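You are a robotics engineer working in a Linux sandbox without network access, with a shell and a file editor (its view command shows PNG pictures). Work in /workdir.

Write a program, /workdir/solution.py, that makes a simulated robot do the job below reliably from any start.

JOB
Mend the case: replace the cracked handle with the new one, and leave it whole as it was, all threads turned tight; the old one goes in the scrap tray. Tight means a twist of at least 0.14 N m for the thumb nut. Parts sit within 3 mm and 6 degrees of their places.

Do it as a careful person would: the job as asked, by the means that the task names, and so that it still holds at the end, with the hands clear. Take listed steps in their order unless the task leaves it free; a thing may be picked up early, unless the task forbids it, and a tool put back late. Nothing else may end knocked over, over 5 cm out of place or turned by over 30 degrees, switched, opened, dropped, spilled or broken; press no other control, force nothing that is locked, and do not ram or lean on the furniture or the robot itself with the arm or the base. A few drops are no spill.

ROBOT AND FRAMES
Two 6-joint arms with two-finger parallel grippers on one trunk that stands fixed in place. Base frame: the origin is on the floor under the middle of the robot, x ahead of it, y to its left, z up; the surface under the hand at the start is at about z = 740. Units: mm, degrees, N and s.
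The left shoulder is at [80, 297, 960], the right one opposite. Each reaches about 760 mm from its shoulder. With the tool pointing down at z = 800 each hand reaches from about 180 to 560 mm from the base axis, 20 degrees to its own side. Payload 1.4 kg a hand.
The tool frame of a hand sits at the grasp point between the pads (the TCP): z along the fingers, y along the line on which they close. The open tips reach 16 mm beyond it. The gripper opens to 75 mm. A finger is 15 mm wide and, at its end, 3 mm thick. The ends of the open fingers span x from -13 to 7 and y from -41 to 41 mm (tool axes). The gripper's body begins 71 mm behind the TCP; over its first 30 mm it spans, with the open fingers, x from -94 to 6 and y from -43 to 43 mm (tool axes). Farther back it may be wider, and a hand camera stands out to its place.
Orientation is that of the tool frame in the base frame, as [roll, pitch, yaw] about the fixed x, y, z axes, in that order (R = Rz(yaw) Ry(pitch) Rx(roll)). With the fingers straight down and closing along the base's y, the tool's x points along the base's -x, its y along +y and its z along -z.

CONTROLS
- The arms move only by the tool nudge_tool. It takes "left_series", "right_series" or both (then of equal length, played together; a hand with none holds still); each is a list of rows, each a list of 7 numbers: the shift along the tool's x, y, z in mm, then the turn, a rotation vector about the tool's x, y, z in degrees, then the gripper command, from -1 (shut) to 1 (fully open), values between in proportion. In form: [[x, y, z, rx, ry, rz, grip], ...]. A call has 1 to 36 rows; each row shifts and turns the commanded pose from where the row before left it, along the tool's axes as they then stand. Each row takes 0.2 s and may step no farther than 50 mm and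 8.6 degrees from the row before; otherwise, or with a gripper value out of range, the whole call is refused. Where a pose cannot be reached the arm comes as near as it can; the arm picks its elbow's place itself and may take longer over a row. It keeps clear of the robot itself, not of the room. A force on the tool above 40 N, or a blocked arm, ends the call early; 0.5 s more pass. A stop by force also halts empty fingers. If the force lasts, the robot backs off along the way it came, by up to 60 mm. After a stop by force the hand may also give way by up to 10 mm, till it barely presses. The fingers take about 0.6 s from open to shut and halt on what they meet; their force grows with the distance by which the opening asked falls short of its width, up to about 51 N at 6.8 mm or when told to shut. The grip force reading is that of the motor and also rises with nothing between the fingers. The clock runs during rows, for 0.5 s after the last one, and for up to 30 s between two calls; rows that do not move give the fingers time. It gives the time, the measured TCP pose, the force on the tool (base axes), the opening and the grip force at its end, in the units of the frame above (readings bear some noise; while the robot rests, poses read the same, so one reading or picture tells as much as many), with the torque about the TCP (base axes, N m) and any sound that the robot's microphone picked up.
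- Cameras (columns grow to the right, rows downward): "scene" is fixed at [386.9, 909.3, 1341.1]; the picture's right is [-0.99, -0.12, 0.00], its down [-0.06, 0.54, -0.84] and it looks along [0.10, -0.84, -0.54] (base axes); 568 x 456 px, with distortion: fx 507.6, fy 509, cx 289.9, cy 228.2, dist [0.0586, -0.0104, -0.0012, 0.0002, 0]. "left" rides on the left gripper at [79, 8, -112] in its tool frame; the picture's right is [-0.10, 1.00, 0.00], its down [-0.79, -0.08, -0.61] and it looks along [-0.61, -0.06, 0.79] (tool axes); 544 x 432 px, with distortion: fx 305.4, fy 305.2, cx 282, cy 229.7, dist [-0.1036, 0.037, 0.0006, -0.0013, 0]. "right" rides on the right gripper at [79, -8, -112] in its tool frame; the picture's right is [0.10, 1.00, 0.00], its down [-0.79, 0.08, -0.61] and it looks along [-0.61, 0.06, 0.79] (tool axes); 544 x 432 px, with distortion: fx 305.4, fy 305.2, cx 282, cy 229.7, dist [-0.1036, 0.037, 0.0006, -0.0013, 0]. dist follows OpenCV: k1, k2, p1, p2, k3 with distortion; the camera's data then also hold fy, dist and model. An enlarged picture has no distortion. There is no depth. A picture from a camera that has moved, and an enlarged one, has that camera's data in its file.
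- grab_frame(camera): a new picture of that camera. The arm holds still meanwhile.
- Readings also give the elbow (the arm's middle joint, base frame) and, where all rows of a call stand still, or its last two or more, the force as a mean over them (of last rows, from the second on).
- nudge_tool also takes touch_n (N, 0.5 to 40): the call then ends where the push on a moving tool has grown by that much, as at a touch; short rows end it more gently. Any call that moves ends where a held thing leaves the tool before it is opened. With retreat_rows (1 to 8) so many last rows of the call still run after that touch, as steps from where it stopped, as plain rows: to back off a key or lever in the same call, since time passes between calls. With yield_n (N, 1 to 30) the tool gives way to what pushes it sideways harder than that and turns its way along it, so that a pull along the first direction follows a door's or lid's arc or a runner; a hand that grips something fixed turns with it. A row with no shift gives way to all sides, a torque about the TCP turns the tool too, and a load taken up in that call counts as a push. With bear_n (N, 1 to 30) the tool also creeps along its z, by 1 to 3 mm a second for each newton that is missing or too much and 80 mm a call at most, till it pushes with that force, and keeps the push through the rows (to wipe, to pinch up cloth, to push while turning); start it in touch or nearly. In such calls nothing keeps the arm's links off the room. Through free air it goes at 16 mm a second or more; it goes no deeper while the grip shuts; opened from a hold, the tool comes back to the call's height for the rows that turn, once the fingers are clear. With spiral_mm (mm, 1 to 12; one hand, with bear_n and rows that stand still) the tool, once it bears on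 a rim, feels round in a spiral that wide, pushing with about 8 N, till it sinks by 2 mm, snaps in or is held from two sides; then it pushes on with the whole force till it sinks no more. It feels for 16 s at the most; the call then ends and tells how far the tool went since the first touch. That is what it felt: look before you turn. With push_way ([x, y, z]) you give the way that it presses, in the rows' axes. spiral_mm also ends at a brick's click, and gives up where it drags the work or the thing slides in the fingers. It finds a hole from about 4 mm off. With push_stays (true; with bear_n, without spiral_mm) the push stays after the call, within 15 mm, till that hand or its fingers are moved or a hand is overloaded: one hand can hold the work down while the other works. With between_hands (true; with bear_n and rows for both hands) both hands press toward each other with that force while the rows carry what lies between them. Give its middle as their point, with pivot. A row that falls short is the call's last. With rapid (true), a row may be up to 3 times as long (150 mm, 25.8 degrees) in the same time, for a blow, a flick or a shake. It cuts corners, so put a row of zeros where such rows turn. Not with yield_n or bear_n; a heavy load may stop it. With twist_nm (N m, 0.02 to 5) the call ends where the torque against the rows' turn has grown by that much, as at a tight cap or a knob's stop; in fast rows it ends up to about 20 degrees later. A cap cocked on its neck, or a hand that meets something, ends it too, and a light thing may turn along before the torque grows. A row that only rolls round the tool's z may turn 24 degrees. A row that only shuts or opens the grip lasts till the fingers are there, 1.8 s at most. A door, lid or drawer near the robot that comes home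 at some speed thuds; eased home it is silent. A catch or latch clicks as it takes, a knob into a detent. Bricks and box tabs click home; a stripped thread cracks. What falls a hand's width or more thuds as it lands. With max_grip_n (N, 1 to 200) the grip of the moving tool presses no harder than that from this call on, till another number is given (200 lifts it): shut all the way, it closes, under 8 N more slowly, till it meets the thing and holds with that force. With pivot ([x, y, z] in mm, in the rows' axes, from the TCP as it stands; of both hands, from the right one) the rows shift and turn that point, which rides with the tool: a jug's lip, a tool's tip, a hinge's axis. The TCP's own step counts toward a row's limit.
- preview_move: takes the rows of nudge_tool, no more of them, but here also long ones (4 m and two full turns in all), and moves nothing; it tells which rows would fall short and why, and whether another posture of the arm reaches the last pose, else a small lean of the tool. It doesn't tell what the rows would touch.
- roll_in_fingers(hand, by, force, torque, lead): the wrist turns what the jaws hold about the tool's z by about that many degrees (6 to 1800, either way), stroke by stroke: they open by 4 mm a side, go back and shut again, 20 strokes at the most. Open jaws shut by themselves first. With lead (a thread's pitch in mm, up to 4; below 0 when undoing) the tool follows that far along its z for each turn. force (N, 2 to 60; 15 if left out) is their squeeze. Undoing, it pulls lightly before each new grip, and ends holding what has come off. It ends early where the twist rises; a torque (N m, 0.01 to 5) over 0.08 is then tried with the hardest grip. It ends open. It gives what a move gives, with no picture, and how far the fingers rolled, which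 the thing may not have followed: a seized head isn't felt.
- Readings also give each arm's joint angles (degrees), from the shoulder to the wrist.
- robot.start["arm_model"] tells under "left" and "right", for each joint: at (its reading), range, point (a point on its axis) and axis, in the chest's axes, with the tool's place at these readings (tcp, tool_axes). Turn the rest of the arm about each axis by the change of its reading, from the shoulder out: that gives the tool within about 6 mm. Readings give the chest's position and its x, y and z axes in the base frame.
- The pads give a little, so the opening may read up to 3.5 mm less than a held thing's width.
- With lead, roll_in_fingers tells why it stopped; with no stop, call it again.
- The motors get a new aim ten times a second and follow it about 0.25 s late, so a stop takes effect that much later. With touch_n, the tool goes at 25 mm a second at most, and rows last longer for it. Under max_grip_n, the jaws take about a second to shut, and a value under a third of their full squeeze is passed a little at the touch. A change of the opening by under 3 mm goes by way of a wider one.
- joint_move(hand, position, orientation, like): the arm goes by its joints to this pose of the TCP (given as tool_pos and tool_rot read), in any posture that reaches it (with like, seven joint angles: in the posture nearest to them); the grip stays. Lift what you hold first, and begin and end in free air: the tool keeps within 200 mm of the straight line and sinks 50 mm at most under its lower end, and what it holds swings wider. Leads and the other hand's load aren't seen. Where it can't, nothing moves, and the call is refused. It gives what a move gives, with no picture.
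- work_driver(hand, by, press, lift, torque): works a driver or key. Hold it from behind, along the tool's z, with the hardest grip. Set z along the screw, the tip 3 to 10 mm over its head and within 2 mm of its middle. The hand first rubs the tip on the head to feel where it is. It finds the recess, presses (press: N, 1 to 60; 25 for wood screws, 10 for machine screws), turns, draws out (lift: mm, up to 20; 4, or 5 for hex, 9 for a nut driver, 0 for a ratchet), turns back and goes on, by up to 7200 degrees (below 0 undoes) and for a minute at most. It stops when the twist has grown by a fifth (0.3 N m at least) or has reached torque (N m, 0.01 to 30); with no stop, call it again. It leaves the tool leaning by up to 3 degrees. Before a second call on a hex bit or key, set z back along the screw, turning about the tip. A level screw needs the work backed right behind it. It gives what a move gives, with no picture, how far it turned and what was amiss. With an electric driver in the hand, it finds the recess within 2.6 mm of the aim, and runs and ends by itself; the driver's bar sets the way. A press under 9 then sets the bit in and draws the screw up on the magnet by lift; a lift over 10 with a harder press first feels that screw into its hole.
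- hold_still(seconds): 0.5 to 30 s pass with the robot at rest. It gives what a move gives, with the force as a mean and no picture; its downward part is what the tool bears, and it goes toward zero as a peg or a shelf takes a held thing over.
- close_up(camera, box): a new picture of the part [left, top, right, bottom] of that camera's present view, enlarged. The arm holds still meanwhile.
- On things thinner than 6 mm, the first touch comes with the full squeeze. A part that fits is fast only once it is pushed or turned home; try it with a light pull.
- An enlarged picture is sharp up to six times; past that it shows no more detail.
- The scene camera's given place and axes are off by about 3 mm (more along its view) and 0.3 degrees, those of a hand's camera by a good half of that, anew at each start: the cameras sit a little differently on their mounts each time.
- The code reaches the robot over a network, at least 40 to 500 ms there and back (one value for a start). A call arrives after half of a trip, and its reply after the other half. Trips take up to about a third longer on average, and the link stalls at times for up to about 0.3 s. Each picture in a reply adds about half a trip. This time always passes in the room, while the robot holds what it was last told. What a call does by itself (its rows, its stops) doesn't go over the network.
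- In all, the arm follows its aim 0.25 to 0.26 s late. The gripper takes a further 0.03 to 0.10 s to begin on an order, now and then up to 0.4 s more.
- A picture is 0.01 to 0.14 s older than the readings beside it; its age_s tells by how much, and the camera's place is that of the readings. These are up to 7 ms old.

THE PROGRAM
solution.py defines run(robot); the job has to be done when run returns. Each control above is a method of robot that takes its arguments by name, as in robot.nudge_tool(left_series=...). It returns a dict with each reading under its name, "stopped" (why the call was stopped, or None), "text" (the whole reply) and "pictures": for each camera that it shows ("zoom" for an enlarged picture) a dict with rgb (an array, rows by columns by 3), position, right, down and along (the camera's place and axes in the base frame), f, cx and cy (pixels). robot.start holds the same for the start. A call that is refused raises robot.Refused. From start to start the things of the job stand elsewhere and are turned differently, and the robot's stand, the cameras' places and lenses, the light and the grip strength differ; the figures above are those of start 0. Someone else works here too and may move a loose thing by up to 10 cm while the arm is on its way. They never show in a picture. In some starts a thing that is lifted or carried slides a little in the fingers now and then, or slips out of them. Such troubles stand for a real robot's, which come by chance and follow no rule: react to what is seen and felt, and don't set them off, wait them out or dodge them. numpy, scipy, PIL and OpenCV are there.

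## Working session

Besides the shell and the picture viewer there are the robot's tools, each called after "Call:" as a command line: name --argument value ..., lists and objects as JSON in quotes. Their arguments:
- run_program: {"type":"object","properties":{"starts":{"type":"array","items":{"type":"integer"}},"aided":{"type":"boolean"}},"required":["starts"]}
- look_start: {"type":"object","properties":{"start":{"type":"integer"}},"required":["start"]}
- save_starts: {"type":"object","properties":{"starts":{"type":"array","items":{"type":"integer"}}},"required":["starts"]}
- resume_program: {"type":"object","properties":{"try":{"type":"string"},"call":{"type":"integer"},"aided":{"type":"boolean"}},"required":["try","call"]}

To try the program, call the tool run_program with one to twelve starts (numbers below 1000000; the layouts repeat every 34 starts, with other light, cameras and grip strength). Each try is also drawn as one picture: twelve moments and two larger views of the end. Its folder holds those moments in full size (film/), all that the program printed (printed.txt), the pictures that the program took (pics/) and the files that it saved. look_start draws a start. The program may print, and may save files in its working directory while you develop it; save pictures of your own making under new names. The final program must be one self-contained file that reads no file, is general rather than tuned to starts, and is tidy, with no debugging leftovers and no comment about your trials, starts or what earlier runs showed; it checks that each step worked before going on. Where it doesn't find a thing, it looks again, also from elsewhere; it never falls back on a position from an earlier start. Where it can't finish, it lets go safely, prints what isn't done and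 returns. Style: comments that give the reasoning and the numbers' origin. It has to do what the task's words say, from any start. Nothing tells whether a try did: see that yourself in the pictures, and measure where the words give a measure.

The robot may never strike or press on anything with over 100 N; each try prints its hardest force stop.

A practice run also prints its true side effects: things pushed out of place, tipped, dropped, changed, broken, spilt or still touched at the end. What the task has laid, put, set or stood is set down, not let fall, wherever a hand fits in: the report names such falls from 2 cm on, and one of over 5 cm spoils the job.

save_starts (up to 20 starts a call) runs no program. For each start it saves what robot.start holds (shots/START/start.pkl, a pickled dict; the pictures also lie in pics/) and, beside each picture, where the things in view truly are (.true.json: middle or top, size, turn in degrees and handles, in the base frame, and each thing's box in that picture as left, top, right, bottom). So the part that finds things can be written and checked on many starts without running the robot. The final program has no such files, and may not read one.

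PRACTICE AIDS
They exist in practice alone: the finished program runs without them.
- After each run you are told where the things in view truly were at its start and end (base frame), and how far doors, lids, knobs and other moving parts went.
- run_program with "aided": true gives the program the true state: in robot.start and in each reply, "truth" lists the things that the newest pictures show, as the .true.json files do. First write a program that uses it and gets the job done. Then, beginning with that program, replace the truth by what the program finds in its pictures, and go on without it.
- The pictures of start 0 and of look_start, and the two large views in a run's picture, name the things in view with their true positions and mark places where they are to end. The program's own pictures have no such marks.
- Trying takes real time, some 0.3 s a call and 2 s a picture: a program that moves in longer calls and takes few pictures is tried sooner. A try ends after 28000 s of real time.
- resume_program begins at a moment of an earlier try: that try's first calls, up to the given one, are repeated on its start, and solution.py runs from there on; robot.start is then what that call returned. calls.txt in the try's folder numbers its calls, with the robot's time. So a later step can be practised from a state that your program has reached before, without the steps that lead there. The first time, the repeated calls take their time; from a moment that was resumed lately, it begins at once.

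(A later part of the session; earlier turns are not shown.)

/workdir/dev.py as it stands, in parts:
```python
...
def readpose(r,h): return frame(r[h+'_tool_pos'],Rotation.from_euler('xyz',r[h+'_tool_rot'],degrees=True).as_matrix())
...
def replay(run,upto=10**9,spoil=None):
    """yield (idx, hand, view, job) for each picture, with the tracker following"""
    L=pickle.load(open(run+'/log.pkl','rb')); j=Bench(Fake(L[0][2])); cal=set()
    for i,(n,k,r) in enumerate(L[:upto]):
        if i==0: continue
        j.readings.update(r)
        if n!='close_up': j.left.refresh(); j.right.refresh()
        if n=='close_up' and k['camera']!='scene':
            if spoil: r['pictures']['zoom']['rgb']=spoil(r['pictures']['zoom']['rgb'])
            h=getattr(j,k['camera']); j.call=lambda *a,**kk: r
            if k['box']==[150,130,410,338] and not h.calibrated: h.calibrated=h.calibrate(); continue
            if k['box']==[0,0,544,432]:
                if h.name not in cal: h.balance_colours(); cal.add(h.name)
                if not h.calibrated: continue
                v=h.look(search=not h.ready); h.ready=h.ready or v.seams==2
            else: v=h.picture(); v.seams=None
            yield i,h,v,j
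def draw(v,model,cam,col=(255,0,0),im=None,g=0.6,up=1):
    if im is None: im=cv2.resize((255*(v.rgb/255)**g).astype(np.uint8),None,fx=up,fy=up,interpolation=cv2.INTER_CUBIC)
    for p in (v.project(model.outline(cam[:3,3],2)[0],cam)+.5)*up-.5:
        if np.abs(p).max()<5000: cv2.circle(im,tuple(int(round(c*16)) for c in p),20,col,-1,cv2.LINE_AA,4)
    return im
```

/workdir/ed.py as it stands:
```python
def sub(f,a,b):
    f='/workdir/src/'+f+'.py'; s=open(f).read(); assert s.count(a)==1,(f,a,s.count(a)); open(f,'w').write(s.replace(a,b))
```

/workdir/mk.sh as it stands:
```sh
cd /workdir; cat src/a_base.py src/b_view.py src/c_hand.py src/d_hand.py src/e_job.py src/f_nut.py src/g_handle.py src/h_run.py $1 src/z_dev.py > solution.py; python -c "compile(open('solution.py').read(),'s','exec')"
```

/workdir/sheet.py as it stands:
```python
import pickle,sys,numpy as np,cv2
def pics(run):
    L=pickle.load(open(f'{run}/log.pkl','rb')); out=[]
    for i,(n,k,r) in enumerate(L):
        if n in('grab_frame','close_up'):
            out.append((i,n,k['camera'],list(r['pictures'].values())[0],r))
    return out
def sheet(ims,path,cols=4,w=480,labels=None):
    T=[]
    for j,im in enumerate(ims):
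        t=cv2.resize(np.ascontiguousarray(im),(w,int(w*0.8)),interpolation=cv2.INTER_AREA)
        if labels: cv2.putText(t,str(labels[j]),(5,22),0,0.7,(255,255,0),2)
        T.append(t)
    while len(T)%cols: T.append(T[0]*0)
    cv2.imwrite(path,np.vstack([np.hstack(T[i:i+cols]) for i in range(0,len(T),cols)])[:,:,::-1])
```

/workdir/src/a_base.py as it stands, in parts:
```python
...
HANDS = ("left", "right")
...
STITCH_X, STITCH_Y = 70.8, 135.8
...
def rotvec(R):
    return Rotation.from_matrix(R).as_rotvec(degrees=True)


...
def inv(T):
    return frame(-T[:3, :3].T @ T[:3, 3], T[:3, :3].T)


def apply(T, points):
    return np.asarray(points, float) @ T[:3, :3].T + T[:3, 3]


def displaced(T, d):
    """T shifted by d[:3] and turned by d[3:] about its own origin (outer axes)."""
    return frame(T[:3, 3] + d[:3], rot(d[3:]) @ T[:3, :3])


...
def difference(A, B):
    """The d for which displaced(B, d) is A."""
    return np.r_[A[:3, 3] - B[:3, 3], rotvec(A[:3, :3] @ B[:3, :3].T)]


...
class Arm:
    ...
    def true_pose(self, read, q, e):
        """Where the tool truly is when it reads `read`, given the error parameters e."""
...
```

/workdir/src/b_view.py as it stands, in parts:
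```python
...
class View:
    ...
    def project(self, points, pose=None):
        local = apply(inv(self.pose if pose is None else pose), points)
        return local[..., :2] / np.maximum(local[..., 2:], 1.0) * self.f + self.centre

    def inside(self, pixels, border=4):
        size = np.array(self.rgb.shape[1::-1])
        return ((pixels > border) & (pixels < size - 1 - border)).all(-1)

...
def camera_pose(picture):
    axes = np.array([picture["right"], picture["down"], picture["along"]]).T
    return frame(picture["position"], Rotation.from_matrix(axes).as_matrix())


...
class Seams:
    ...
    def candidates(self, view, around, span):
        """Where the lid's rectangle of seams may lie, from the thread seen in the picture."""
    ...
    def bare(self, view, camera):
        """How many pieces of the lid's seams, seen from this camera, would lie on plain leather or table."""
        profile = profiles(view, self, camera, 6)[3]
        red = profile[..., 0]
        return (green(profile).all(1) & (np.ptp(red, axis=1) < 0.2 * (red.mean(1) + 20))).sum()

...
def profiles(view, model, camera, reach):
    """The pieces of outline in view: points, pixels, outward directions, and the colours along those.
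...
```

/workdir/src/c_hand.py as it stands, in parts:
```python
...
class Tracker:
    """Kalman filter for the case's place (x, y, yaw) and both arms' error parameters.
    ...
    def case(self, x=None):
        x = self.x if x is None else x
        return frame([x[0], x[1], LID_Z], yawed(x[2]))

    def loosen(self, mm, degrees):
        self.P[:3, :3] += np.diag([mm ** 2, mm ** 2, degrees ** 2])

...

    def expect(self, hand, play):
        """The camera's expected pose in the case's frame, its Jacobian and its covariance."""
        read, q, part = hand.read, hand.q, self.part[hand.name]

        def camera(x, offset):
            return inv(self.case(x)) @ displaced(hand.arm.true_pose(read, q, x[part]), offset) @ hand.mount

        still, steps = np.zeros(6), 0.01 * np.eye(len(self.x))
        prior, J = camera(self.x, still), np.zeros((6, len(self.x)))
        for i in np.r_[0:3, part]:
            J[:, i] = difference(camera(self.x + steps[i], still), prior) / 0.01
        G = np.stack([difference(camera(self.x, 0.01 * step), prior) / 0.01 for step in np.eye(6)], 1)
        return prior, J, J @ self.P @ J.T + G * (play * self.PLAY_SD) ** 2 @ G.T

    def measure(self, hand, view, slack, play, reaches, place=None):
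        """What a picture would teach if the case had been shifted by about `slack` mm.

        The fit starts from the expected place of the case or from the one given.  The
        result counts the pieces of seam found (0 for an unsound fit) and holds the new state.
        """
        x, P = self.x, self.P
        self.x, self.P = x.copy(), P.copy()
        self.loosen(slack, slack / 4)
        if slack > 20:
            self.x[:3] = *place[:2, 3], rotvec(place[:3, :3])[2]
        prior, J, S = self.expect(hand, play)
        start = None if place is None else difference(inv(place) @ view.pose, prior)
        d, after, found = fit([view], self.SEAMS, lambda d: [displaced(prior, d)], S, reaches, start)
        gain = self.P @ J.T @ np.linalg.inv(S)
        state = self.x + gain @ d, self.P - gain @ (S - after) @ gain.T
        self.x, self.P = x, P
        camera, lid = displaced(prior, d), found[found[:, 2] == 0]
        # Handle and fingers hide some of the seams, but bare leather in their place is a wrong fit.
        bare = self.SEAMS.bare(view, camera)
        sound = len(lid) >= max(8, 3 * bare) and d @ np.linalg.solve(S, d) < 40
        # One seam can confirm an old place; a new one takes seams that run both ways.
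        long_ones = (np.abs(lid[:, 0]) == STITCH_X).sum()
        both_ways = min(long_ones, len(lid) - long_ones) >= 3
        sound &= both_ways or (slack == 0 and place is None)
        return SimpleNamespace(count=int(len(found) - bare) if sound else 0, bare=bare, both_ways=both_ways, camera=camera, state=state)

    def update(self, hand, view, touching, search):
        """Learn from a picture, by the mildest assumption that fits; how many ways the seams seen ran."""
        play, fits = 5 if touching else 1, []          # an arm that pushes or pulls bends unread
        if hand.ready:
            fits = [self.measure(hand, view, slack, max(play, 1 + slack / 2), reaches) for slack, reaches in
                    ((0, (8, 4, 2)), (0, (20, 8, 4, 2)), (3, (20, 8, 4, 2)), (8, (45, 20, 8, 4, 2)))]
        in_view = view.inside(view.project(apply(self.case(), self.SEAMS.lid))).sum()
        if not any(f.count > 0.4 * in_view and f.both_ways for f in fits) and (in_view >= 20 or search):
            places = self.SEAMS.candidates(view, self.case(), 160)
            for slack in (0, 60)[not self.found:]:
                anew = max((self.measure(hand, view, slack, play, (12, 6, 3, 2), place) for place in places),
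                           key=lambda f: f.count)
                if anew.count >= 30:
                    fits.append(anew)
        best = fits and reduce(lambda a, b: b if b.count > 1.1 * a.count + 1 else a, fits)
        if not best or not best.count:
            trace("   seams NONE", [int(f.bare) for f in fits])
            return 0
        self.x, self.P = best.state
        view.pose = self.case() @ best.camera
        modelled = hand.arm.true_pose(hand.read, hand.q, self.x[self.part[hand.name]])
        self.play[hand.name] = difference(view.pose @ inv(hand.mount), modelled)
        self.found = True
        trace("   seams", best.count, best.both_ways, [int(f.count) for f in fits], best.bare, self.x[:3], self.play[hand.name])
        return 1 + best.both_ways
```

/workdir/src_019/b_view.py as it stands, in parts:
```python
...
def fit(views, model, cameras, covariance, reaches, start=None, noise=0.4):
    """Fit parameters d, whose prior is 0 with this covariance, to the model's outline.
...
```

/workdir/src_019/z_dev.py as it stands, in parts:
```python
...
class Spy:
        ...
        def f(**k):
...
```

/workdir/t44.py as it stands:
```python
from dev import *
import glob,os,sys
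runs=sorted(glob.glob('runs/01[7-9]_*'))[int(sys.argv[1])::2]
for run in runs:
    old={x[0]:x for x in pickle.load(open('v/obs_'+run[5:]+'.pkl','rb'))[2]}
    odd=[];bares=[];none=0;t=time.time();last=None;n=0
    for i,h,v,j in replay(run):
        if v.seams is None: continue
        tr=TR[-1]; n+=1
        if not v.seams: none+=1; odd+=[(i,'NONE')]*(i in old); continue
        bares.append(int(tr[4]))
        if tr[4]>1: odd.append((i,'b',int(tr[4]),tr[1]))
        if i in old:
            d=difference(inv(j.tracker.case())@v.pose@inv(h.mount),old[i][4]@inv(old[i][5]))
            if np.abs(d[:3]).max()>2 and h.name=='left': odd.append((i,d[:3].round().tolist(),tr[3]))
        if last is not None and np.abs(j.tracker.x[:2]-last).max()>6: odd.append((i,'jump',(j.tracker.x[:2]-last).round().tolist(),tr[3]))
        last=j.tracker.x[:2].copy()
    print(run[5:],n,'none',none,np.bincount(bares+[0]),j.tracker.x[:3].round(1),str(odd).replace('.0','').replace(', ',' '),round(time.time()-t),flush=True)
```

View /workdir/v/a.png

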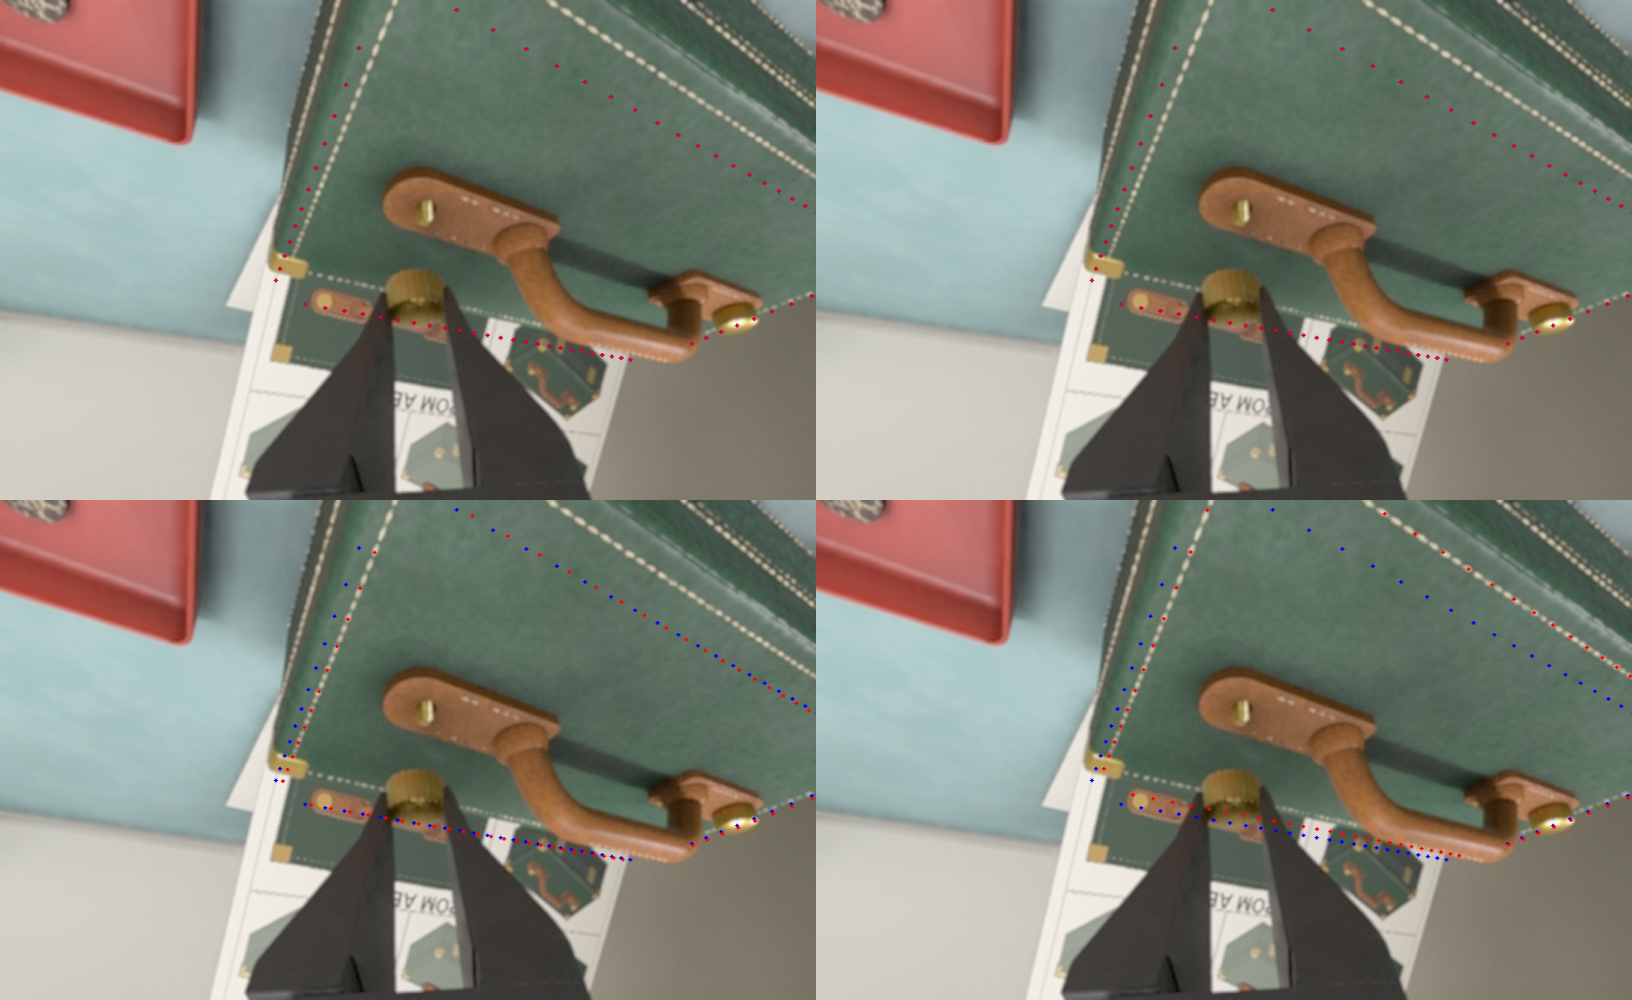

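```bash
cd /workdir && cat > t47.py <<'E'
from dev import *
import glob
for run in ['runs/019_start74','runs/018_start40','runs/019_start78','runs/018_start44','runs/018_start48','runs/019_start104']:
    L=pickle.load(open(run+'/log.pkl','rb')); st=L[0][2]; mount={h:inv(readpose(st,h))@camera_pose(st['pictures'][h]) for h in HANDS}; last={};D=[];big=[]
    for i,(n,k,r) in enumerate(L):
        if n=='close_up':
            h=k['camera']; now=camera_pose(r['pictures']['zoom'])@inv(mount[h]); d=difference(now,last[h]); last[h]=now
            D.append([np.linalg.norm(d[:3]),np.linalg.norm(d[3:])])
            if D[-1][0]>4 or D[-1][1]>1.2: big.append((i,round(D[-1][0],1),round(D[-1][1],1),r['pictures']['zoom']['age_s']))
        else: last={h:readpose(r,h) for h in HANDS}
    print(run,np.percentile(D,[50,75,90,97],axis=0).T,str(big).replace('np.float64',''))
E
python t47.py
```

```text
runs/019_start74 [[1.01 1.53 2.7  5.33]
 [0.13 0.21 0.47 0.76]] [(92, (4.3), (0.4), 0.023), (97, (5.8), (1.0), 0.042), (158, (6.0), (0.8), 0.043), (185, (7.0), (1.3), 0.022), (204, (4.7), (0.7), 0.052), (448, (4.7), (0.7), 0.051), (458, (8.6), (1.3), 0.039), (471, (8.2), (1.3), 0.031), (480, (4.7), (0.7), 0.046), (512, (5.2), (0.8), 0.025)]
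runs/018_start40 [[1.44 1.88 2.46 3.63]
 [0.12 0.18 0.25 0.36]] [(6, (5.2), (1.0), 0.018), (91, (4.0), (0.5), 0.029)]
runs/019_start78 [[0.67 1.22 1.68 1.87]
 [0.1  0.13 0.16 0.25]] []
runs/018_start44 [[1.05 1.4  1.67 1.99]
 [0.14 0.18 0.22 0.27]] []
runs/018_start48 [[0.77 1.84 2.23 3.96]
 [0.14 0.19 0.27 0.59]] [(198, (5.5), (0.7), 0.04), (370, (4.2), (0.5), 0.024), (371, (5.3), (0.8), 0.026), (385, (4.1), (0.5), 0.022), (430, (4.5), (0.8), 0.022)]
runs/019_start104 [[0.88 1.64 2.38 2.57]
 [0.08 0.12 0.15 0.24]] []
```

```bash
cd /workdir && python - <<'E'
from dev import *
L=pickle.load(open('runs/019_start74/log.pkl','rb'))
print(np.array(L[0][2]['arm_model']['left']['range']).T)
for i in (394,396,400,405,406,409,410,411,412,413,414,416,418,419,422,423,424,426,427,431,434,435,436,437,439,441,442):
    r=L[i][2]; print(i,np.array(r['left_joint angles'])[[0,1,3,4,5,6]],r['left_ft_force'],r['left_moment'],r['left_elbow'])
for i in (407,420,432): print(L[i][2]['pictures']['zoom']['position'],L[i][2]['pictures']['zoom']['along'],L[i][2]['pictures']['zoom']['age_s'],L[i][2]['clock'])
cv2.imwrite('v/a.png',np.hstack([L[i][2]['pictures']['zoom']['rgb'] for i in (407,420,432)])[:,:,::-1])
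E
```

```text
[[-148.  -88.    0.    2.  -88.    2. -118.]
 [ 173.  118.    0.  175.   88.  178.  118.]]
394 [30.1 33.5 74.7 48.6 93.2  5.6] [6.1, -4.5, 0.2] [-0.01, 0.06, 0.07] [202.6, 218.8, 1182.3]
396 [30.5 34.7 83.1 37.8 92.9  5.7] [0.4, -0.2, 1.9] [0.05, 0.04, 0.01] [206.9, 213.9, 1176.5]
400 [30.9 36.5 86.3 32.9 93.1  5.6] [4.8, -2.7, 0.7] [0.03, 0.11, 0.0] [210.8, 211.0, 1175.6]
405 [30.8 35.4 81.9 39.8 93.2  5.5] [-0.3, -0.3, -1.7] [-0.04, -0.04, -0.04] [205.9, 209.1, 1175.7]
406 [ 32.4  62.6  31.8  79.2 115.8  59.7] [-2.0, 1.9, -0.5] [0.0, 0.03, -0.03] [272.3, 162.8, 1083.5]
409 [ 32.7  54.3  45.8  68.4 116.   59.8] [-2.4, 1.6, -0.9] [0.01, -0.09, 0.03] [255.9, 173.4, 1112.4]
410 [ 32.8  56.   47.   69.4 116.1  59.9] [-1.7, 1.7, -1.4] [-0.03, 0.05, 0.03] [262.2, 171.5, 1105.7]
411 [ 32.9  56.3  46.2  69.9 116.1  59.9] [5.2, -3.2, 0.9] [-0.02, -0.05, -0.03] [262.2, 171.5, 1105.7]
412 [ 32.9  55.5  48.3  68.3 116.1  60. ] [0.8, -1.3, 3.2] [-0.05, 0.05, 0.04] [260.0, 172.4, 1109.7]
413 [ 23.7  51.2  56.9  58.4  65.6 -51.9] [-3.9, 1.5, 0.8] [0.01, -0.06, 0.04] [265.7, 208.8, 1127.0]
414 [ 23.7  51.3  56.6  59.2  65.7 -51.9] [-2.1, 1.3, -1.0] [0.01, -0.03, -0.01] [265.7, 208.8, 1127.0]
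416 [ 23.7  51.8  53.2  63.1  65.5 -52. ] [-9.2, 2.9, -2.8] [0.02, -0.07, 0.05] [269.1, 207.0, 1122.9]
418 [ 23.7  51.9  52.3  64.1  65.6 -52. ] [-2.3, 0.9, -1.5] [0.0, -0.04, 0.03] [265.5, 207.0, 1119.9]
419 [ 32.2  61.9  32.8  78.3 115.4  59.4] [9.8, -5.5, 0.4] [-0.01, 0.14, -0.06] [273.8, 165.9, 1084.3]
422 [ 32.6  55.1  46.6  69.5 115.5  59.7] [-8.2, 6.3, -2.5] [-0.07, -0.07, -0.02] [257.4, 171.9, 1114.3]
423 [ 32.7  54.4  48.5  68.3 115.5  59.7] [0.9, -0.4, -0.9] [-0.01, 0.02, -0.04] [255.4, 173.8, 1114.1]
424 [ 32.9  54.2  49.6  68.1 115.7  60.4] [-0.5, 0.8, -0.4] [-0.01, 0.02, 0.02] [255.4, 173.8, 1114.1]
426 [ 23.9  51.2  56.3  60.1  65.3 -52. ] [7.8, -2.6, 1.2] [0.07, 0.1, 0.04] [265.6, 207.8, 1126.3]
427 [ 23.8  51.3  55.9  60.7  65.3 -52. ] [-1.8, -0.3, -1.1] [0.01, -0.03, 0.03] [267.3, 209.4, 1125.3]
431 [ 32.2  59.3  37.   75.7 116.   59.6] [1.1, 0.2, -0.3] [-0.01, 0.06, -0.05] [269.3, 169.9, 1097.0]
434 [ 32.3  59.4  37.6  74.  115.9  59.7] [0.3, 0.7, 0.9] [-0.01, 0.02, 0.02] [268.8, 166.7, 1093.5]
435 [ 32.3  58.2  42.4  71.  115.9  59.7] [5.5, -4.9, 1.1] [0.05, 0.06, 0.03] [268.4, 170.9, 1098.3]
436 [ 32.5  60.4  37.3  73.7 116.   59.8] [4.5, -3.4, 1.4] [0.05, 0.0, 0.02] [270.8, 165.2, 1091.2]
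437 [ 32.5  59.1  41.3  71.7 116.   59.8] [0.2, 1.1, -1.4] [-0.01, -0.02, -0.01] [267.7, 169.4, 1094.2]
439 [ 32.5  59.4  40.   72.6 116.   60.3] [0.6, 0.8, -0.6] [-0.03, 0.0, -0.01] [271.3, 168.2, 1095.1]
441 [ 23.7  55.5  48.7  63.5  66.1 -51.6] [4.7, -1.9, 1.3] [0.07, 0.05, 0.04] [278.8, 203.4, 1112.4]
442 [ 23.6  55.9  48.   64.   66.1 -51.6] [-7.9, 2.4, -3.6] [-0.01, -0.08, 0.08] [278.9, 203.9, 1108.7]
[406.8  -1.5 949.8] [ 0.77  0.44 -0.45] 0.031 801.4
[407.3  -1.1 951.5] [ 0.78  0.44 -0.45] 0.021 823.8
[406.3   0.4 953.6] [ 0.78  0.44 -0.44] 0.034 845.6
```

View /workdir/v/a.png

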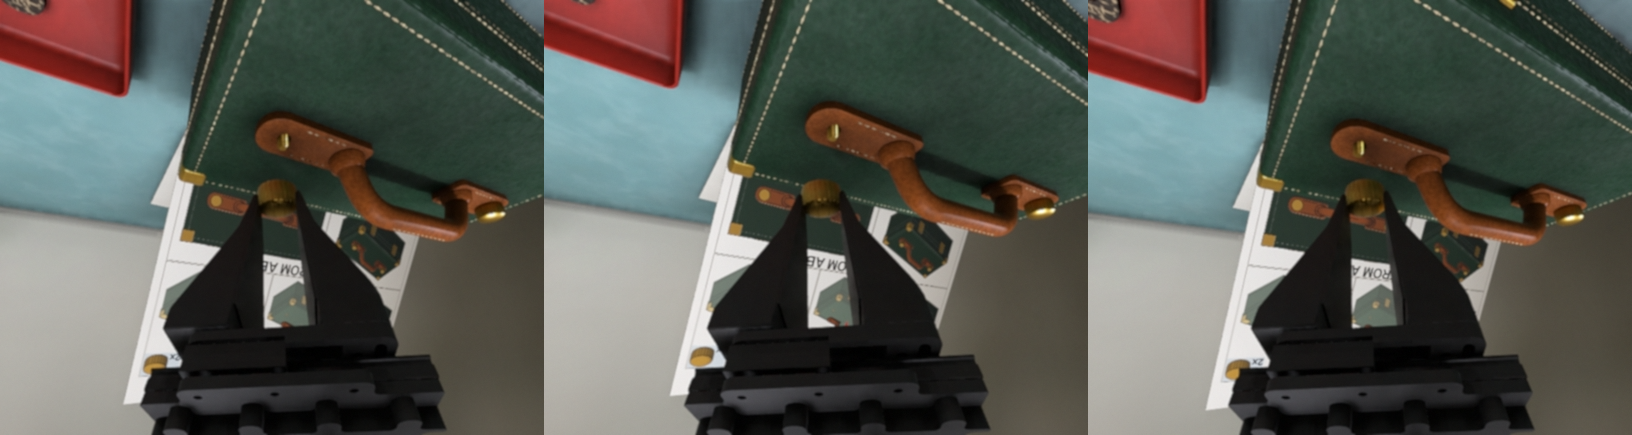

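```bash
cd /workdir && python - <<'E'
from ed import sub
s=open('src/c_hand.py').read()
a=s.index('    def expect(')
s=s[:a]+'''    def expect(self, hand, play, wrist):
        """The camera's expected pose in the case's frame, its Jacobian and its covariance."""
        read, q, part = hand.read, hand.q, self.part[hand.name]

        def camera(x, offset):
            return inv(self.case(x)) @ displaced(hand.arm.true_pose(read, q, x[part]), offset) @ hand.mount

        still, steps = np.zeros(6), 0.01 * np.eye(len(self.x))
        prior, J = camera(self.x, still), np.zeros((6, len(self.x)))
        for i in np.r_[0:3, part]:
            J[:, i] = difference(camera(self.x + steps[i], still), prior) / 0.01
        G = np.stack([difference(camera(self.x, 0.01 * step), prior) / 0.01 for step in np.eye(6)], 1)
        G = np.hstack([G * play * self.PLAY_SD, J[:, part][:, 3:6] * wrist])
        return prior, J, J @ self.P @ J.T + G @ G.T

    def measure(self, hand, view, slack, play, wrist, reaches, place=None):
        """What a picture would teach if the case had been shifted by about `slack` mm, the
        arm had `play` times its usual play, and its wrist's joints about `wrist` degrees.

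        The fit starts from the expected place of the case or from the one given.  The
        result counts the pieces of seam found (0 for an unsound fit) and holds the new state.
        """
        x, P = self.x, self.P
        self.x, self.P = x.copy(), P.copy()
        self.loosen(slack, slack / 4)
        if slack > 20:
            self.x[:3] = *place[:2, 3], rotvec(place[:3, :3])[2]
        prior, J, S = self.expect(hand, play, wrist)
        start = None if place is None else difference(inv(place) @ view.pose, prior)
        d, after, found = fit([view], self.SEAMS, lambda d: [displaced(prior, d)], S, reaches, start)
        gain = self.P @ J.T @ np.linalg.inv(S)
        state = self.x + gain @ d, self.P - gain @ (S - after) @ gain.T
        self.x, self.P = x, P
        camera, lid = displaced(prior, d), found[found[:, 2] == 0]
        # Handle and fingers hide some of the seams, but bare leather in their place is a wrong fit.
        bare = self.SEAMS.bare(view, camera)
        sound = len(lid) >= (8 if place is None else 20) and len(found) >= 5 * bare and d @ np.linalg.solve(S, d) < 40
        # One seam can confirm an old place; a new one takes seams that run both ways.
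        long_ones = (np.abs(lid[:, 0]) == STITCH_X).sum()
        both_ways = min(long_ones, len(lid) - long_ones) >= 3
        sound &= both_ways or (slack == 0 and wrist < 1 and place is None)
        return SimpleNamespace(count=int(len(found) - 2 * bare) if sound else 0, bare=bare, both_ways=both_ways, camera=camera, state=state)

    def update(self, hand, view, touching, search):
        """Learn from a picture, by the mildest assumption that fits; how many ways the seams seen ran."""
        play, fits = 5 if touching else 1, []          # an arm that pushes or pulls bends unread
        if hand.ready:
            near, mid, far = (8, 4, 2), (20, 8, 4, 2), (45, 20, 8, 4, 2)
            fits = [self.measure(hand, view, slack, max(play, 1 + slack / 2), wrist, reaches) for slack, wrist, reaches in
                    ((0, 0.2, near), (0, 0.2, mid), (0, 2, mid), (0, 2, far), (3, 0.5, mid), (8, 1, far))]
        in_view = view.inside(view.project(apply(self.case(), self.SEAMS.lid))).sum()
        if not any(f.count > 0.4 * in_view and f.both_ways for f in fits) and (in_view >= 20 or search):
            places = self.SEAMS.candidates(view, self.case(), 160)
            for slack in (0, 60)[not self.found:]:
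                anew = max((self.measure(hand, view, slack, play, 1, (12, 6, 3, 2), place) for place in places),
                           key=lambda f: f.count)
                if anew.count >= 30:
                    fits.append(anew)
'''+s[s.index('        best = fits and reduce'):]
open('src/c_hand.py','w').write(s)
sub('b_view','profiles(view, self, camera, 6)[3]','profiles(view, self, camera, 5)[3]')
sub('b_view',"How many pieces of the lid's seams, seen","How many pieces of seam, seen")
s=open('t44.py').read()
s=s.replace("if tr[4]>1:","if tr[4]>3:").replace("        if last is not None","        if len(tr[3])>=6 and tr[1]>1.1*max(tr[3][:2])+1: odd.append((i,tr[3]))\n        if last is not None").replace("(j.tracker.x[:2]-last).round().tolist(),tr[3]","(j.tracker.x[:2]-last).round().tolist()").replace("d[:3].round().tolist(),tr[3]","d[:3].round().tolist()")
open('t44.py','w').write(s)
E
(python t44.py 0 > v/o0.txt 2>&1 &  python t44.py 1 > v/o1.txt 2>&1; wait); cat v/o0.txt v/o1.txt | cut -c1-420
```

```text
017_start35 100 none 0 [100   1] [416.1 151.2  -0.1] [(80 [36 36 39 38 36 43])] 33
017_start41 100 none 0 [100   1] [414.9 -49.1   0.1] [(311 [21 21 21 21 28 28])] 31
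018_start37 111 none 0 [111   1] [465.4   0.5   0.3] [] 43
018_start44 120 none 0 [117   3   1] [465.  100.2   0.1] [(6 'jump' [-1 6]) (161 [34 34 32 32 44 45]) (161 'jump' [-1 6]) (163 [28 28 28 28 45 45]) (170 [19 19 46 46 46 45]) (272 [45 45 51 51 51 51])] 47
018_start48 129 none 2 [128] [517.7 102.1  -0.1] [(196 [0 0 0 0 0 34]) (198 [0 0 9 12 0 28]) (370 [0 0 0 0 63 63]) (396 [17 17 21 21 21 21])] 39
018_start58 95 none 1 [87  8] [415.5 -51.4  -0.1] [] 30
018_start62 61 none 0 [62] [464.4 150.7   0.2] [(6 'jump' [-2 7]) (19 [44 44 51 51 44 44]) (26 [45 45 52 52 45 45])] 24
018_start67 96 none 0 [96  1] [414.3 150.7   0.1] [(6 'jump' [3 -7]) (242 [42 42 41 41 50 50])] 30
019_start1000 120 none 1 [120] [515.5 102.5   0.1] [(184 [33 33 32 32 39 39])] 32
019_start116 4 none 0 [5] [514.2 101.3  -0.1] [] 2
019_start205 102 none 0 [84  9  9  1] [414.2 150.9   0.3] [(224 [26 26 37 37 36 36])] 46
019_start71 47 none 0 [47  1] [465.3  -0.3   0.3] [(8 [-1 14 1]) (10 [-0 11 -0]) (186 [1 19 0])] 13
019_start78 103 none 0 [101   3] [465.3 100.9   0.1] [(6 'jump' [-1 7]) (145 [54 53 53 53 61 62]) (151 [54 54 54 54 64 64]) (153 [54 54 53 53 62 62]) (159 [56 56 55 55 65 65]) (178 [35 35 32 31 44 44]) (180 [0 0 27 27 27 42]) (202 [37 37 36 36 36 42])] 30
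019_start96 94 none 0 [92  2  0  0  1] [465.5 150.9   0.3] [(172 'b' 4 46)] 29
017_start37 143 none 2 [141   0   1] [481.8 -12.4   2. ] [(226 [0 0 0 0 0 0 58 92]) (226 'jump' [17 -14]) (319 [37 37 37 39 42 47])] 62
017_start46 117 none 1 [116   1] [515.5  49.9   0.3] [(272 [37 37 51 51 51 51]) (274 [38 38 51 51 51 51])] 52
018_start40 81 none 0 [64  3  6  6  2  1] [515.5 148.4  -0.5] [(8 [-1 2 3]) (8 [0 0 0 35 0 37]) (11 [0 25 33 33 38 39]) (24 'b' 4 36) (44 'b' 4 34) (78 'b' 5 33) (84 [21 21 25 25 30 30]) (88 [19 19 25 25 25 25]) (94 [18 18 29 29 29 29]) (247 [0 0 0 0 0 47]) (290 [-1 -2 -0])] 31
018_start46 109 none 1 [108   1] [515.6  50.5  -0.1] [] 42
018_start49 101 none 0 [102] [415.2  -0.7  -0.1] [] 39
018_start61 113 none 0 [114] [414.6  50.    0.2] [(59 [21 21 21 21 29 29])] 44
018_start63 120 none 1 [116   4] [465.1 -50.6  -0.2] [(6 'jump' [-4 -6])] 70
018_start68 111 none 0 [111   1] [514.8 150.2   0.3] [(6 'jump' [-2 12]) (253 [33 33 43 43 42 42])] 36
019_start104 96 none 1 [63 21  9  1  1  1] [415.2  -0.9  -0.1] [(69 'b' 5 32) (210 'b' 4 42) (216 [35 35 39 39 41 40])] 27
019_start141 98 none 1 [87  8  2  1] [415.3  49.8  -0.2] [] 37
019_start333 100 none 1 [99  0  1] [415.   49.5  -0. ] [(368 [31 31 42 42 42 42])] 24
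019_start74 141 none 4 [134   2   1   0   1] [513.6 147.9  -0.4] [(86 'b' 4 28) (327 [37 36 47 47 50 50]) (407 [0 0 0 16 0 22]) (407 'jump' [-7 0]) (420 [-2 0 2]) (420 [0 0 0 17 0 19])] 51
019_start83 99 none 1 [99] [414.9  -0.4  -0.1] [] 24
019_start97 96 none 1 [87  8  1] [465.2 -50.4  -0.1] [] 19
```

```bash
cd /workdir && cat > t48.py <<'E'
from dev import *
import sys,copy
orig=Tracker.update; ims=[]; rng=np.random.default_rng(0)
def upd(self,hand,view,touching,search):
    if upd.i in upd.want:
        prior,J,S=self.expect(hand,1,.2); best=[]
        for k in range(40):
            S2=np.diag([8,8,8,3,3,3.])**2; st=rng.normal(size=6)*[5,5,5,2,2,2]
            d,after,found=fit([view],self.SEAMS,lambda d:[displaced(prior,d)],S2,(30,15,8,4,2),st); best.append((len(found),d,np.sqrt(np.diag(after))))
        best.sort(key=lambda b:-b[0])
        n,d,sd=best[0]; cam=displaced(prior,d); dt=difference(cam@inv(hand.mount),prior@inv(hand.mount))
        Jj=J[:,self.part[hand.name]][:,:6]; e=np.linalg.solve(Jj,d)
        print(upd.i,hand.name,hand.q,n,[b[0] for b in best[:6]],'cam',d,'sd',sd,'tool',dt,'joints',e,'gap',hand.gap)
        v2=copy.copy(view); v2.rgb=np.clip(view.rgb,0,255); im=draw(v2,self.SEAMS,prior,(0,0,255)); ims.append(draw(v2,self.SEAMS,cam,im=im)[:430])
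    return orig(self,hand,view,touching,search)
Tracker.update=upd
for spec in sys.argv[1:]:
    run,idx=spec.split(':'); upd.want=[int(x) for x in idx.split(',')]
    L=pickle.load(open('runs/'+run+'/log.pkl','rb')); full=[i for i in range(len(L)) if L[i][0]=='close_up' and L[i][1]['box']==[0,0,544,432]]; upd.i=0
    for i,h,v,j in replay('runs/'+run,max(upd.want)+1): upd.i=min([f for f in full if f>i]+[9999])
while len(ims)%3: ims.append(0*ims[0])
cv2.imwrite('v/a.png',np.vstack([np.hstack(ims[k:k+3]) for k in range(0,len(ims),3)])[:,:,::-1])
E
python t48.py 019_start74:407 018_start44:161 018_start48:196,370 018_start40:247 019_start78:145
```

```text
407 left [ 32.4  62.6  31.8  79.2 115.8  59.7] 30 [30, 30, 30, 30, 30, 30] cam [ 4.84 -1.23  6.81 -1.53 -2.2   0.09] sd [0.74 0.9  2.44 0.26 0.68 0.13] tool [ 6.91 -2.56  9.47 -1.53 -2.2   0.09] joints [-0.22 -1.74  1.54 -2.5  -0.13 -0.07] gap 18.3
161 right [ 42.4  50.2  42.1  59.1  70.3 -44.5] 45 [45, 45, 45, 45, 45, 45] cam [  0.36 -10.94  -0.07  -0.17  -0.03  -0.14] sd [1.2  1.11 0.45 0.15 0.35 0.07] tool [  0.68 -11.12  -0.44  -0.17  -0.03  -0.14] joints [-0.92 -2.91  5.35 -2.09 -0.2  -0.82] gap 39.4
196 right [ 37.4  54.2  37.1  51.6  62.5 -49.3] 34 [34, 34, 34, 34, 34, 34] cam [-2.52 -2.99 -6.35 -0.4   1.02 -0.17] sd [3.12 1.45 0.49 0.14 1.05 0.08] tool [-2.78 -3.24 -7.27 -0.4   1.02 -0.17] joints [-0.16 -0.81  2.88 -1.08 -0.26  0.16] gap 40.3
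370 right [ 30.8  55.6  42.   62.2  64.  -64. ] 63 [63, 63, 63, 63, 63, 63] cam [-4.02 -0.26 -3.29 -0.48  0.56  0.11] sd [0.59 0.21 0.25 0.11 0.15 0.09] tool [-4.83 -0.79 -4.15 -0.48  0.56  0.11] joints [ 0.25 -0.84  2.39 -0.88  0.16  0.1 ] gap 18.1
247 left [ 26.2  56.4  37.1  88.9 127.7  85.8] 47 [47, 47, 47, 47, 47, 47] cam [ 8.23 -3.74 12.15 -1.73 -2.38  0.04] sd [0.64 1.07 0.57 0.12 0.22 0.09] tool [ 9.74 -4.85 11.79 -1.73 -2.38  0.04] joints [-0.17  0.83 -4.28  0.51 -0.54 -0.07] gap 40.0
145 right [ 34.9  56.6  43.4  74.9  68.7 -82.1] 63 [63, 63, 63, 63, 63, 63] cam [ 1.56  1.14 -2.03  0.24  0.02  0.26] sd [0.39 0.12 0.49 0.08 0.16 0.04] tool [ 1.11  1.21 -1.62  0.24  0.02  0.26] joints [-0.03  0.51 -0.58  0.05 -0.22 -0.3 ] gap 18.7
```

View /workdir/v/a.png

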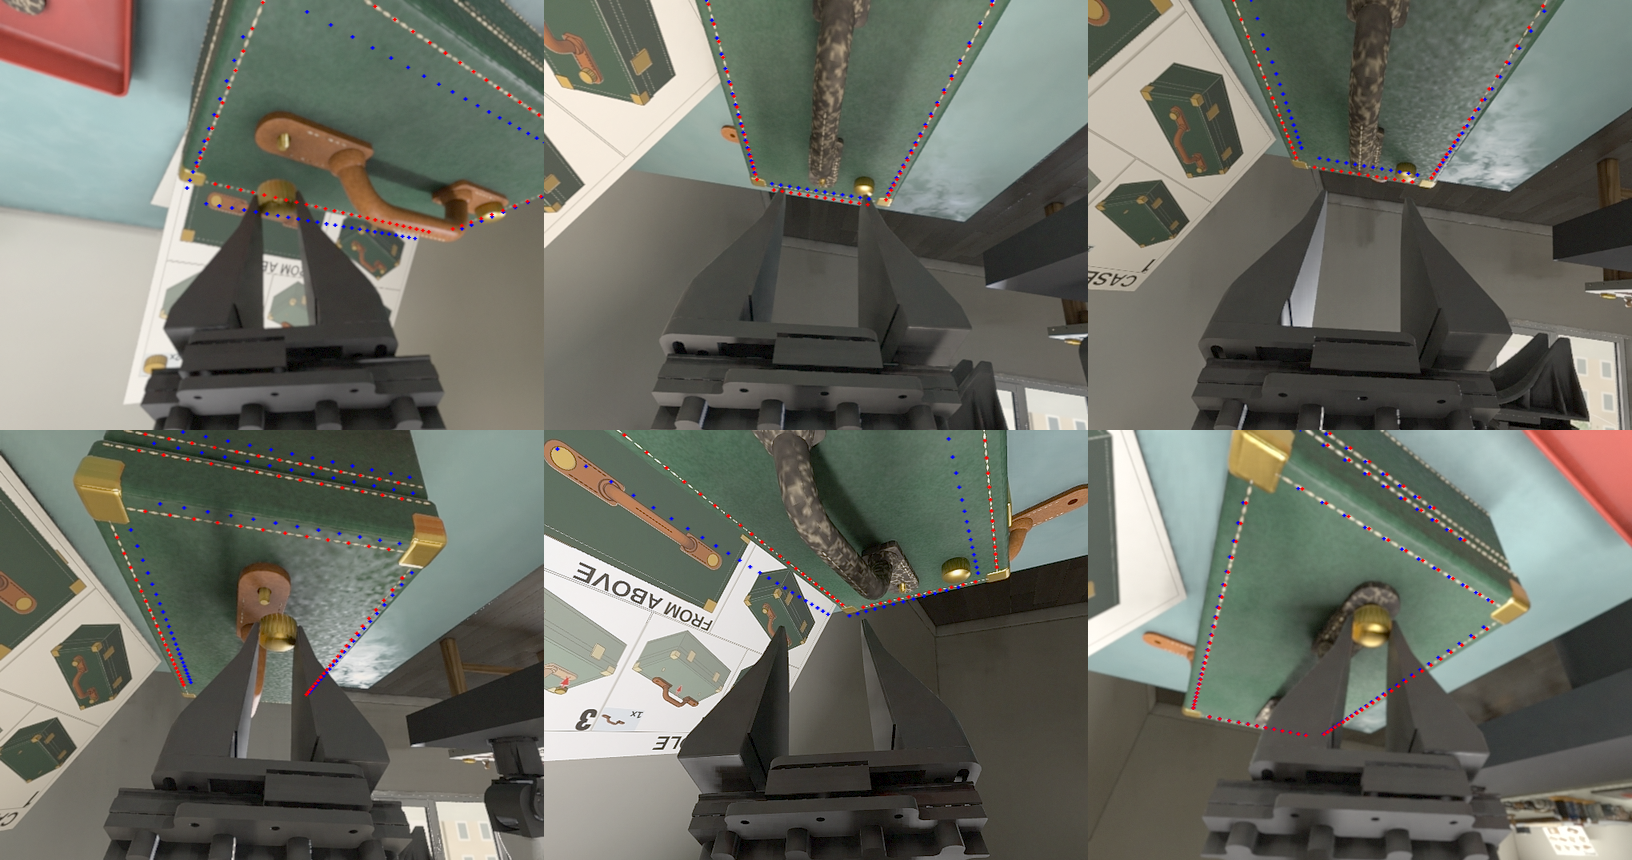

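```bash
cd /workdir && python - <<'E'
from ed import sub
sub('c_hand','def expect(self, hand, play, wrist):','def expect(self, hand, play):')
sub('c_hand','''        G = np.hstack([G * play * self.PLAY_SD, J[:, part][:, 3:6] * wrist])
        return prior, J, J @ self.P @ J.T + G @ G.T
''','''        return prior, J, J @ self.P @ J.T + G * (play * self.PLAY_SD) ** 2 @ G.T
''')
sub('c_hand','''    def measure(self, hand, view, slack, play, wrist, reaches, place=None):
        """What a picture would teach if the case had been shifted by about `slack` mm, the
        arm had `play` times its usual play, and its wrist's joints about `wrist` degrees.
''','''    def measure(self, hand, view, slack, play, reaches, place=None):
        """What a picture would teach if the case had been shifted by about `slack` mm
        and the arm had `play` times its usual play.
''')
sub('c_hand','self.expect(hand, play, wrist)','self.expect(hand, play)')
sub('c_hand','(slack == 0 and wrist < 1 and place is None)','(slack == 0 and place is None)')
sub('c_hand','''        play, fits = 5 if touching else 1, []          # an arm that pushes or pulls bends unread
        if hand.ready:
            near, mid, far = (8, 4, 2), (20, 8, 4, 2), (45, 20, 8, 4, 2)
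            fits = [self.measure(hand, view, slack, max(play, 1 + slack / 2), wrist, reaches) for slack, wrist, reaches in
                    ((0, 0.2, near), (0, 0.2, mid), (0, 2, mid), (0, 2, far), (3, 0.5, mid), (8, 1, far))]
''','''        # An arm that pushes or pulls bends unread, and so does one whose elbow is nearly straight.
        play, fits = max(5 if touching else 1, (60 - hand.q[2]) / 5), []
        if hand.ready:
            fits = [self.measure(hand, view, slack, max(play, least), reaches) for slack, least, reaches in
                    ((0, 1, (8, 4, 2)), (0, 1, (20, 8, 4, 2)), (2, 3, (20, 8, 4, 2)), (5, 11, (45, 30, 15, 8, 4, 2)))]
''')
sub('c_hand','slack, play, 1, (12, 6, 3, 2), place)','slack, play, (12, 6, 3, 2), place)')
s=open('t44.py').read()
s=s.replace("len(tr[3])>=6 and","len(tr[3])>=4 and").replace("        last=j.tracker.x[:2].copy()","        last=j.tracker.x[:2].copy()\n        if v.seams==2 and h.gap>25: PL.append((h.q[2],*j.tracker.play[h.name]))").replace("for run in runs:","PL=[]\nfor run in runs:")
s+='''PL=np.array(PL)
for a,b in ((20,35),(35,40),(40,45),(45,50),(50,55),(55,60),(60,70),(70,180)):
    m=(PL[:,0]>a)&(PL[:,0]<=b)
    if m.any(): print(a,b,m.sum(),np.sqrt((PL[m,1:]**2).mean(0)),np.abs(PL[m,1:]).max(0))
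'''
open('t44.py','w').write(s)
E
(python t44.py 0 > v/o0.txt 2>&1 &  python t44.py 1 > v/o1.txt 2>&1; wait); cat v/o0.txt v/o1.txt | cut -c1-300
```

```text
017_start35 100 none 0 [100   1] [415.5 151.4  -0.1] [(80 [36 36 44 43]) (226 [41 41 47 47])] 23
017_start41 100 none 0 [100   1] [414.9 -49.    0.1] [(311 [12 12 28 28])] 24
018_start37 111 none 0 [111   1] [465.3   0.9   0.3] [(334 [20 20 27 28]) (378 [33 33 42 43])] 35
018_start44 120 none 0 [117   3   1] [465.   99.9   0.2] [(6 'jump' [-1 7]) (161 [35 35 0 45]) (272 [45 45 51 51])] 35
018_start48 129 none 2 [128] [516.3 103.   -0. ] [(194 [55 55 65 67]) (198 [0 0 0 28])] 28
018_start58 95 none 1 [87  8] [415.4 -51.4  -0.1] [] 20
018_start62 61 none 0 [62] [463.8 150.8   0.2] [(6 'jump' [-2 9]) (15 [44 44 52 53]) (210 [64 63 68 72])] 19
018_start67 96 none 0 [95  2] [414.3 150.7   0.1] [(222 [36 37 43 42]) (226 [33 33 41 41]) (242 [30 42 50 50])] 21
019_start1000 120 none 1 [120] [515.3 102.2   0. ] [] 20
019_start116 4 none 0 [5] [513.8 101.7  -0.1] [] 2
019_start205 102 none 0 [84  9  9  1] [413.2 151.9   0.6] [(220 [39 39 43 44]) (238 [43 43 51 50])] 38
019_start71 47 none 0 [47  1] [465.   -0.6   0.2] [(8 [-1 14 1]) (10 [-0 11 -0]) (186 [1 20 -2]) (186 [57 57 62 64])] 10
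019_start78 103 none 0 [101   3] [465.1 100.5   0.2] [(6 'jump' [-1 7]) (178 [35 34 0 44]) (187 'jump' [-0 -6]) (241 [39 39 44 43])] 24
019_start96 94 none 0 [91  3  0  0  1] [465.3 150.7   0.2] [(8 'jump' [-4 7]) (19 [41 41 51 49]) (172 'b' 4 45)] 19
20 35 5 [2.48 2.75 5.78 0.61 0.64 0.17] [ 3.71  4.1  10.05  0.93  1.22  0.26]
35 40 5 [1.12 1.41 3.31 0.23 0.47 0.09] [1.74 2.89 7.13 0.42 0.97 0.14]
40 45 41 [0.36 1.91 0.44 0.13 0.14 0.09] [0.98 8.1  1.27 0.4  0.36 0.41]
45 50 40 [0.92 0.86 0.39 0.07 0.1  0.16] [2.17 2.3  0.84 0.2  0.21 0.53]
50 55 37 [0.59 0.68 0.31 0.06 0.11 0.18] [2.15 1.54 1.02 0.14 0.21 0.33]
55 60 81 [0.35 0.36 0.18 0.05 0.05 0.07] [0.85 1.12 0.57 0.14 0.28 0.24]
60 70 107 [0.39 0.42 0.22 0.07 0.05 0.11] [1.47 1.58 1.27 0.44 0.21 0.34]
70 180 619 [0.33 0.4  0.24 0.07 0.07 0.1 ] [1.42 1.77 2.31 0.54 0.51 0.36]
017_start37 143 none 3 [140   0   1] [482.4 -12.2   1.9] [(226 [0 0 0 0 92]) (226 'jump' [18 -14]) (319 [37 37 42 47]) (443 [31 31 42 42])] 48
017_start46 117 none 1 [116   1] [516.2  50.6   0.4] [(272 [37 37 51 51])] 45
018_start40 81 none 0 [65  3  5  6  2  1] [514.5 149.6  -0.3] [(8 [0 0 37 38]) (24 'b' 4 35) (44 'b' 4 34) (78 'b' 5 34) (247 [0 0 0 47])] 22
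018_start46 109 none 1 [108   1] [515.9  51.2   0.1] [(201 [38 38 43 43]) (272 [45 45 51 51])] 32
018_start49 101 none 0 [102] [415.1  -0.6  -0.1] [(10 'jump' [-8 -5])] 35
018_start61 113 none 0 [114] [415.4  50.1   0.2] [(59 [13 13 29 29]) (377 [35 35 45 45])] 33
018_start63 120 none 1 [116   4] [465.8 -49.6  -0.2] [(179 [21 21 32 33])] 62
018_start68 111 none 0 [111   1] [514.4 149.8   0.1] [(6 'jump' [-1 13])] 27
019_start104 96 none 1 [63 21  9  1  1  1] [415.1  -0.9   0. ] [(69 'b' 5 31) (210 'b' 4 42)] 19
019_start141 98 none 1 [87  8  2  1] [414.8  50.2  -0.1] [(204 [0 0 13 13]) (255 [42 42 48 48])] 23
019_start333 100 none 1 [99  0  1] [415.   49.7   0.1] [] 16
019_start74 141 none 4 [135   1   1   0   1] [513.1 147.8  -0.5] [(86 'b' 4 25) (310 [31 31 36 36]) (395 [17 17 28 28]) (407 [-4 -1 10]) (407 [0 0 0 30]) (420 [-5 -1 12]) (420 [0 0 0 28])] 40
019_start83 99 none 1 [99] [415.2  -0.   -0. ] [(239 [20 20 24 24]) (347 [30 30 38 38])] 16
019_start97 96 none 1 [87  8  1] [465.1 -49.6  -0. ] [(166 [21 21 30 34])] 13
20 35 21 [0.56 1.06 1.08 0.17 0.11 0.14] [2.08 3.62 4.03 0.48 0.24 0.38]
35 40 43 [0.9  0.92 1.91 0.33 0.38 0.14] [ 5.64  2.87 12.06  1.59  2.41  0.23]
40 45 63 [0.84 1.01 0.4  0.21 0.12 0.17] [2.37 2.63 1.18 0.72 0.37 0.4 ]
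45 50 48 [0.79 0.65 0.56 0.35 0.2  0.15] [2.3  1.62 2.86 0.69 0.55 0.34]
50 55 38 [0.43 0.34 0.31 0.12 0.09 0.12] [0.98 1.35 0.84 0.35 0.21 0.27]
55 60 57 [0.32 0.31 0.25 0.09 0.05 0.06] [0.83 1.03 0.64 0.47 0.2  0.16]
60 70 121 [0.35 0.37 0.17 0.05 0.05 0.09] [1.41 1.36 0.56 0.18 0.17 0.28]
70 180 636 [0.37 0.4  0.19 0.07 0.07 0.1 ] [1.93 1.6  0.97 0.55 0.63 0.41]
```

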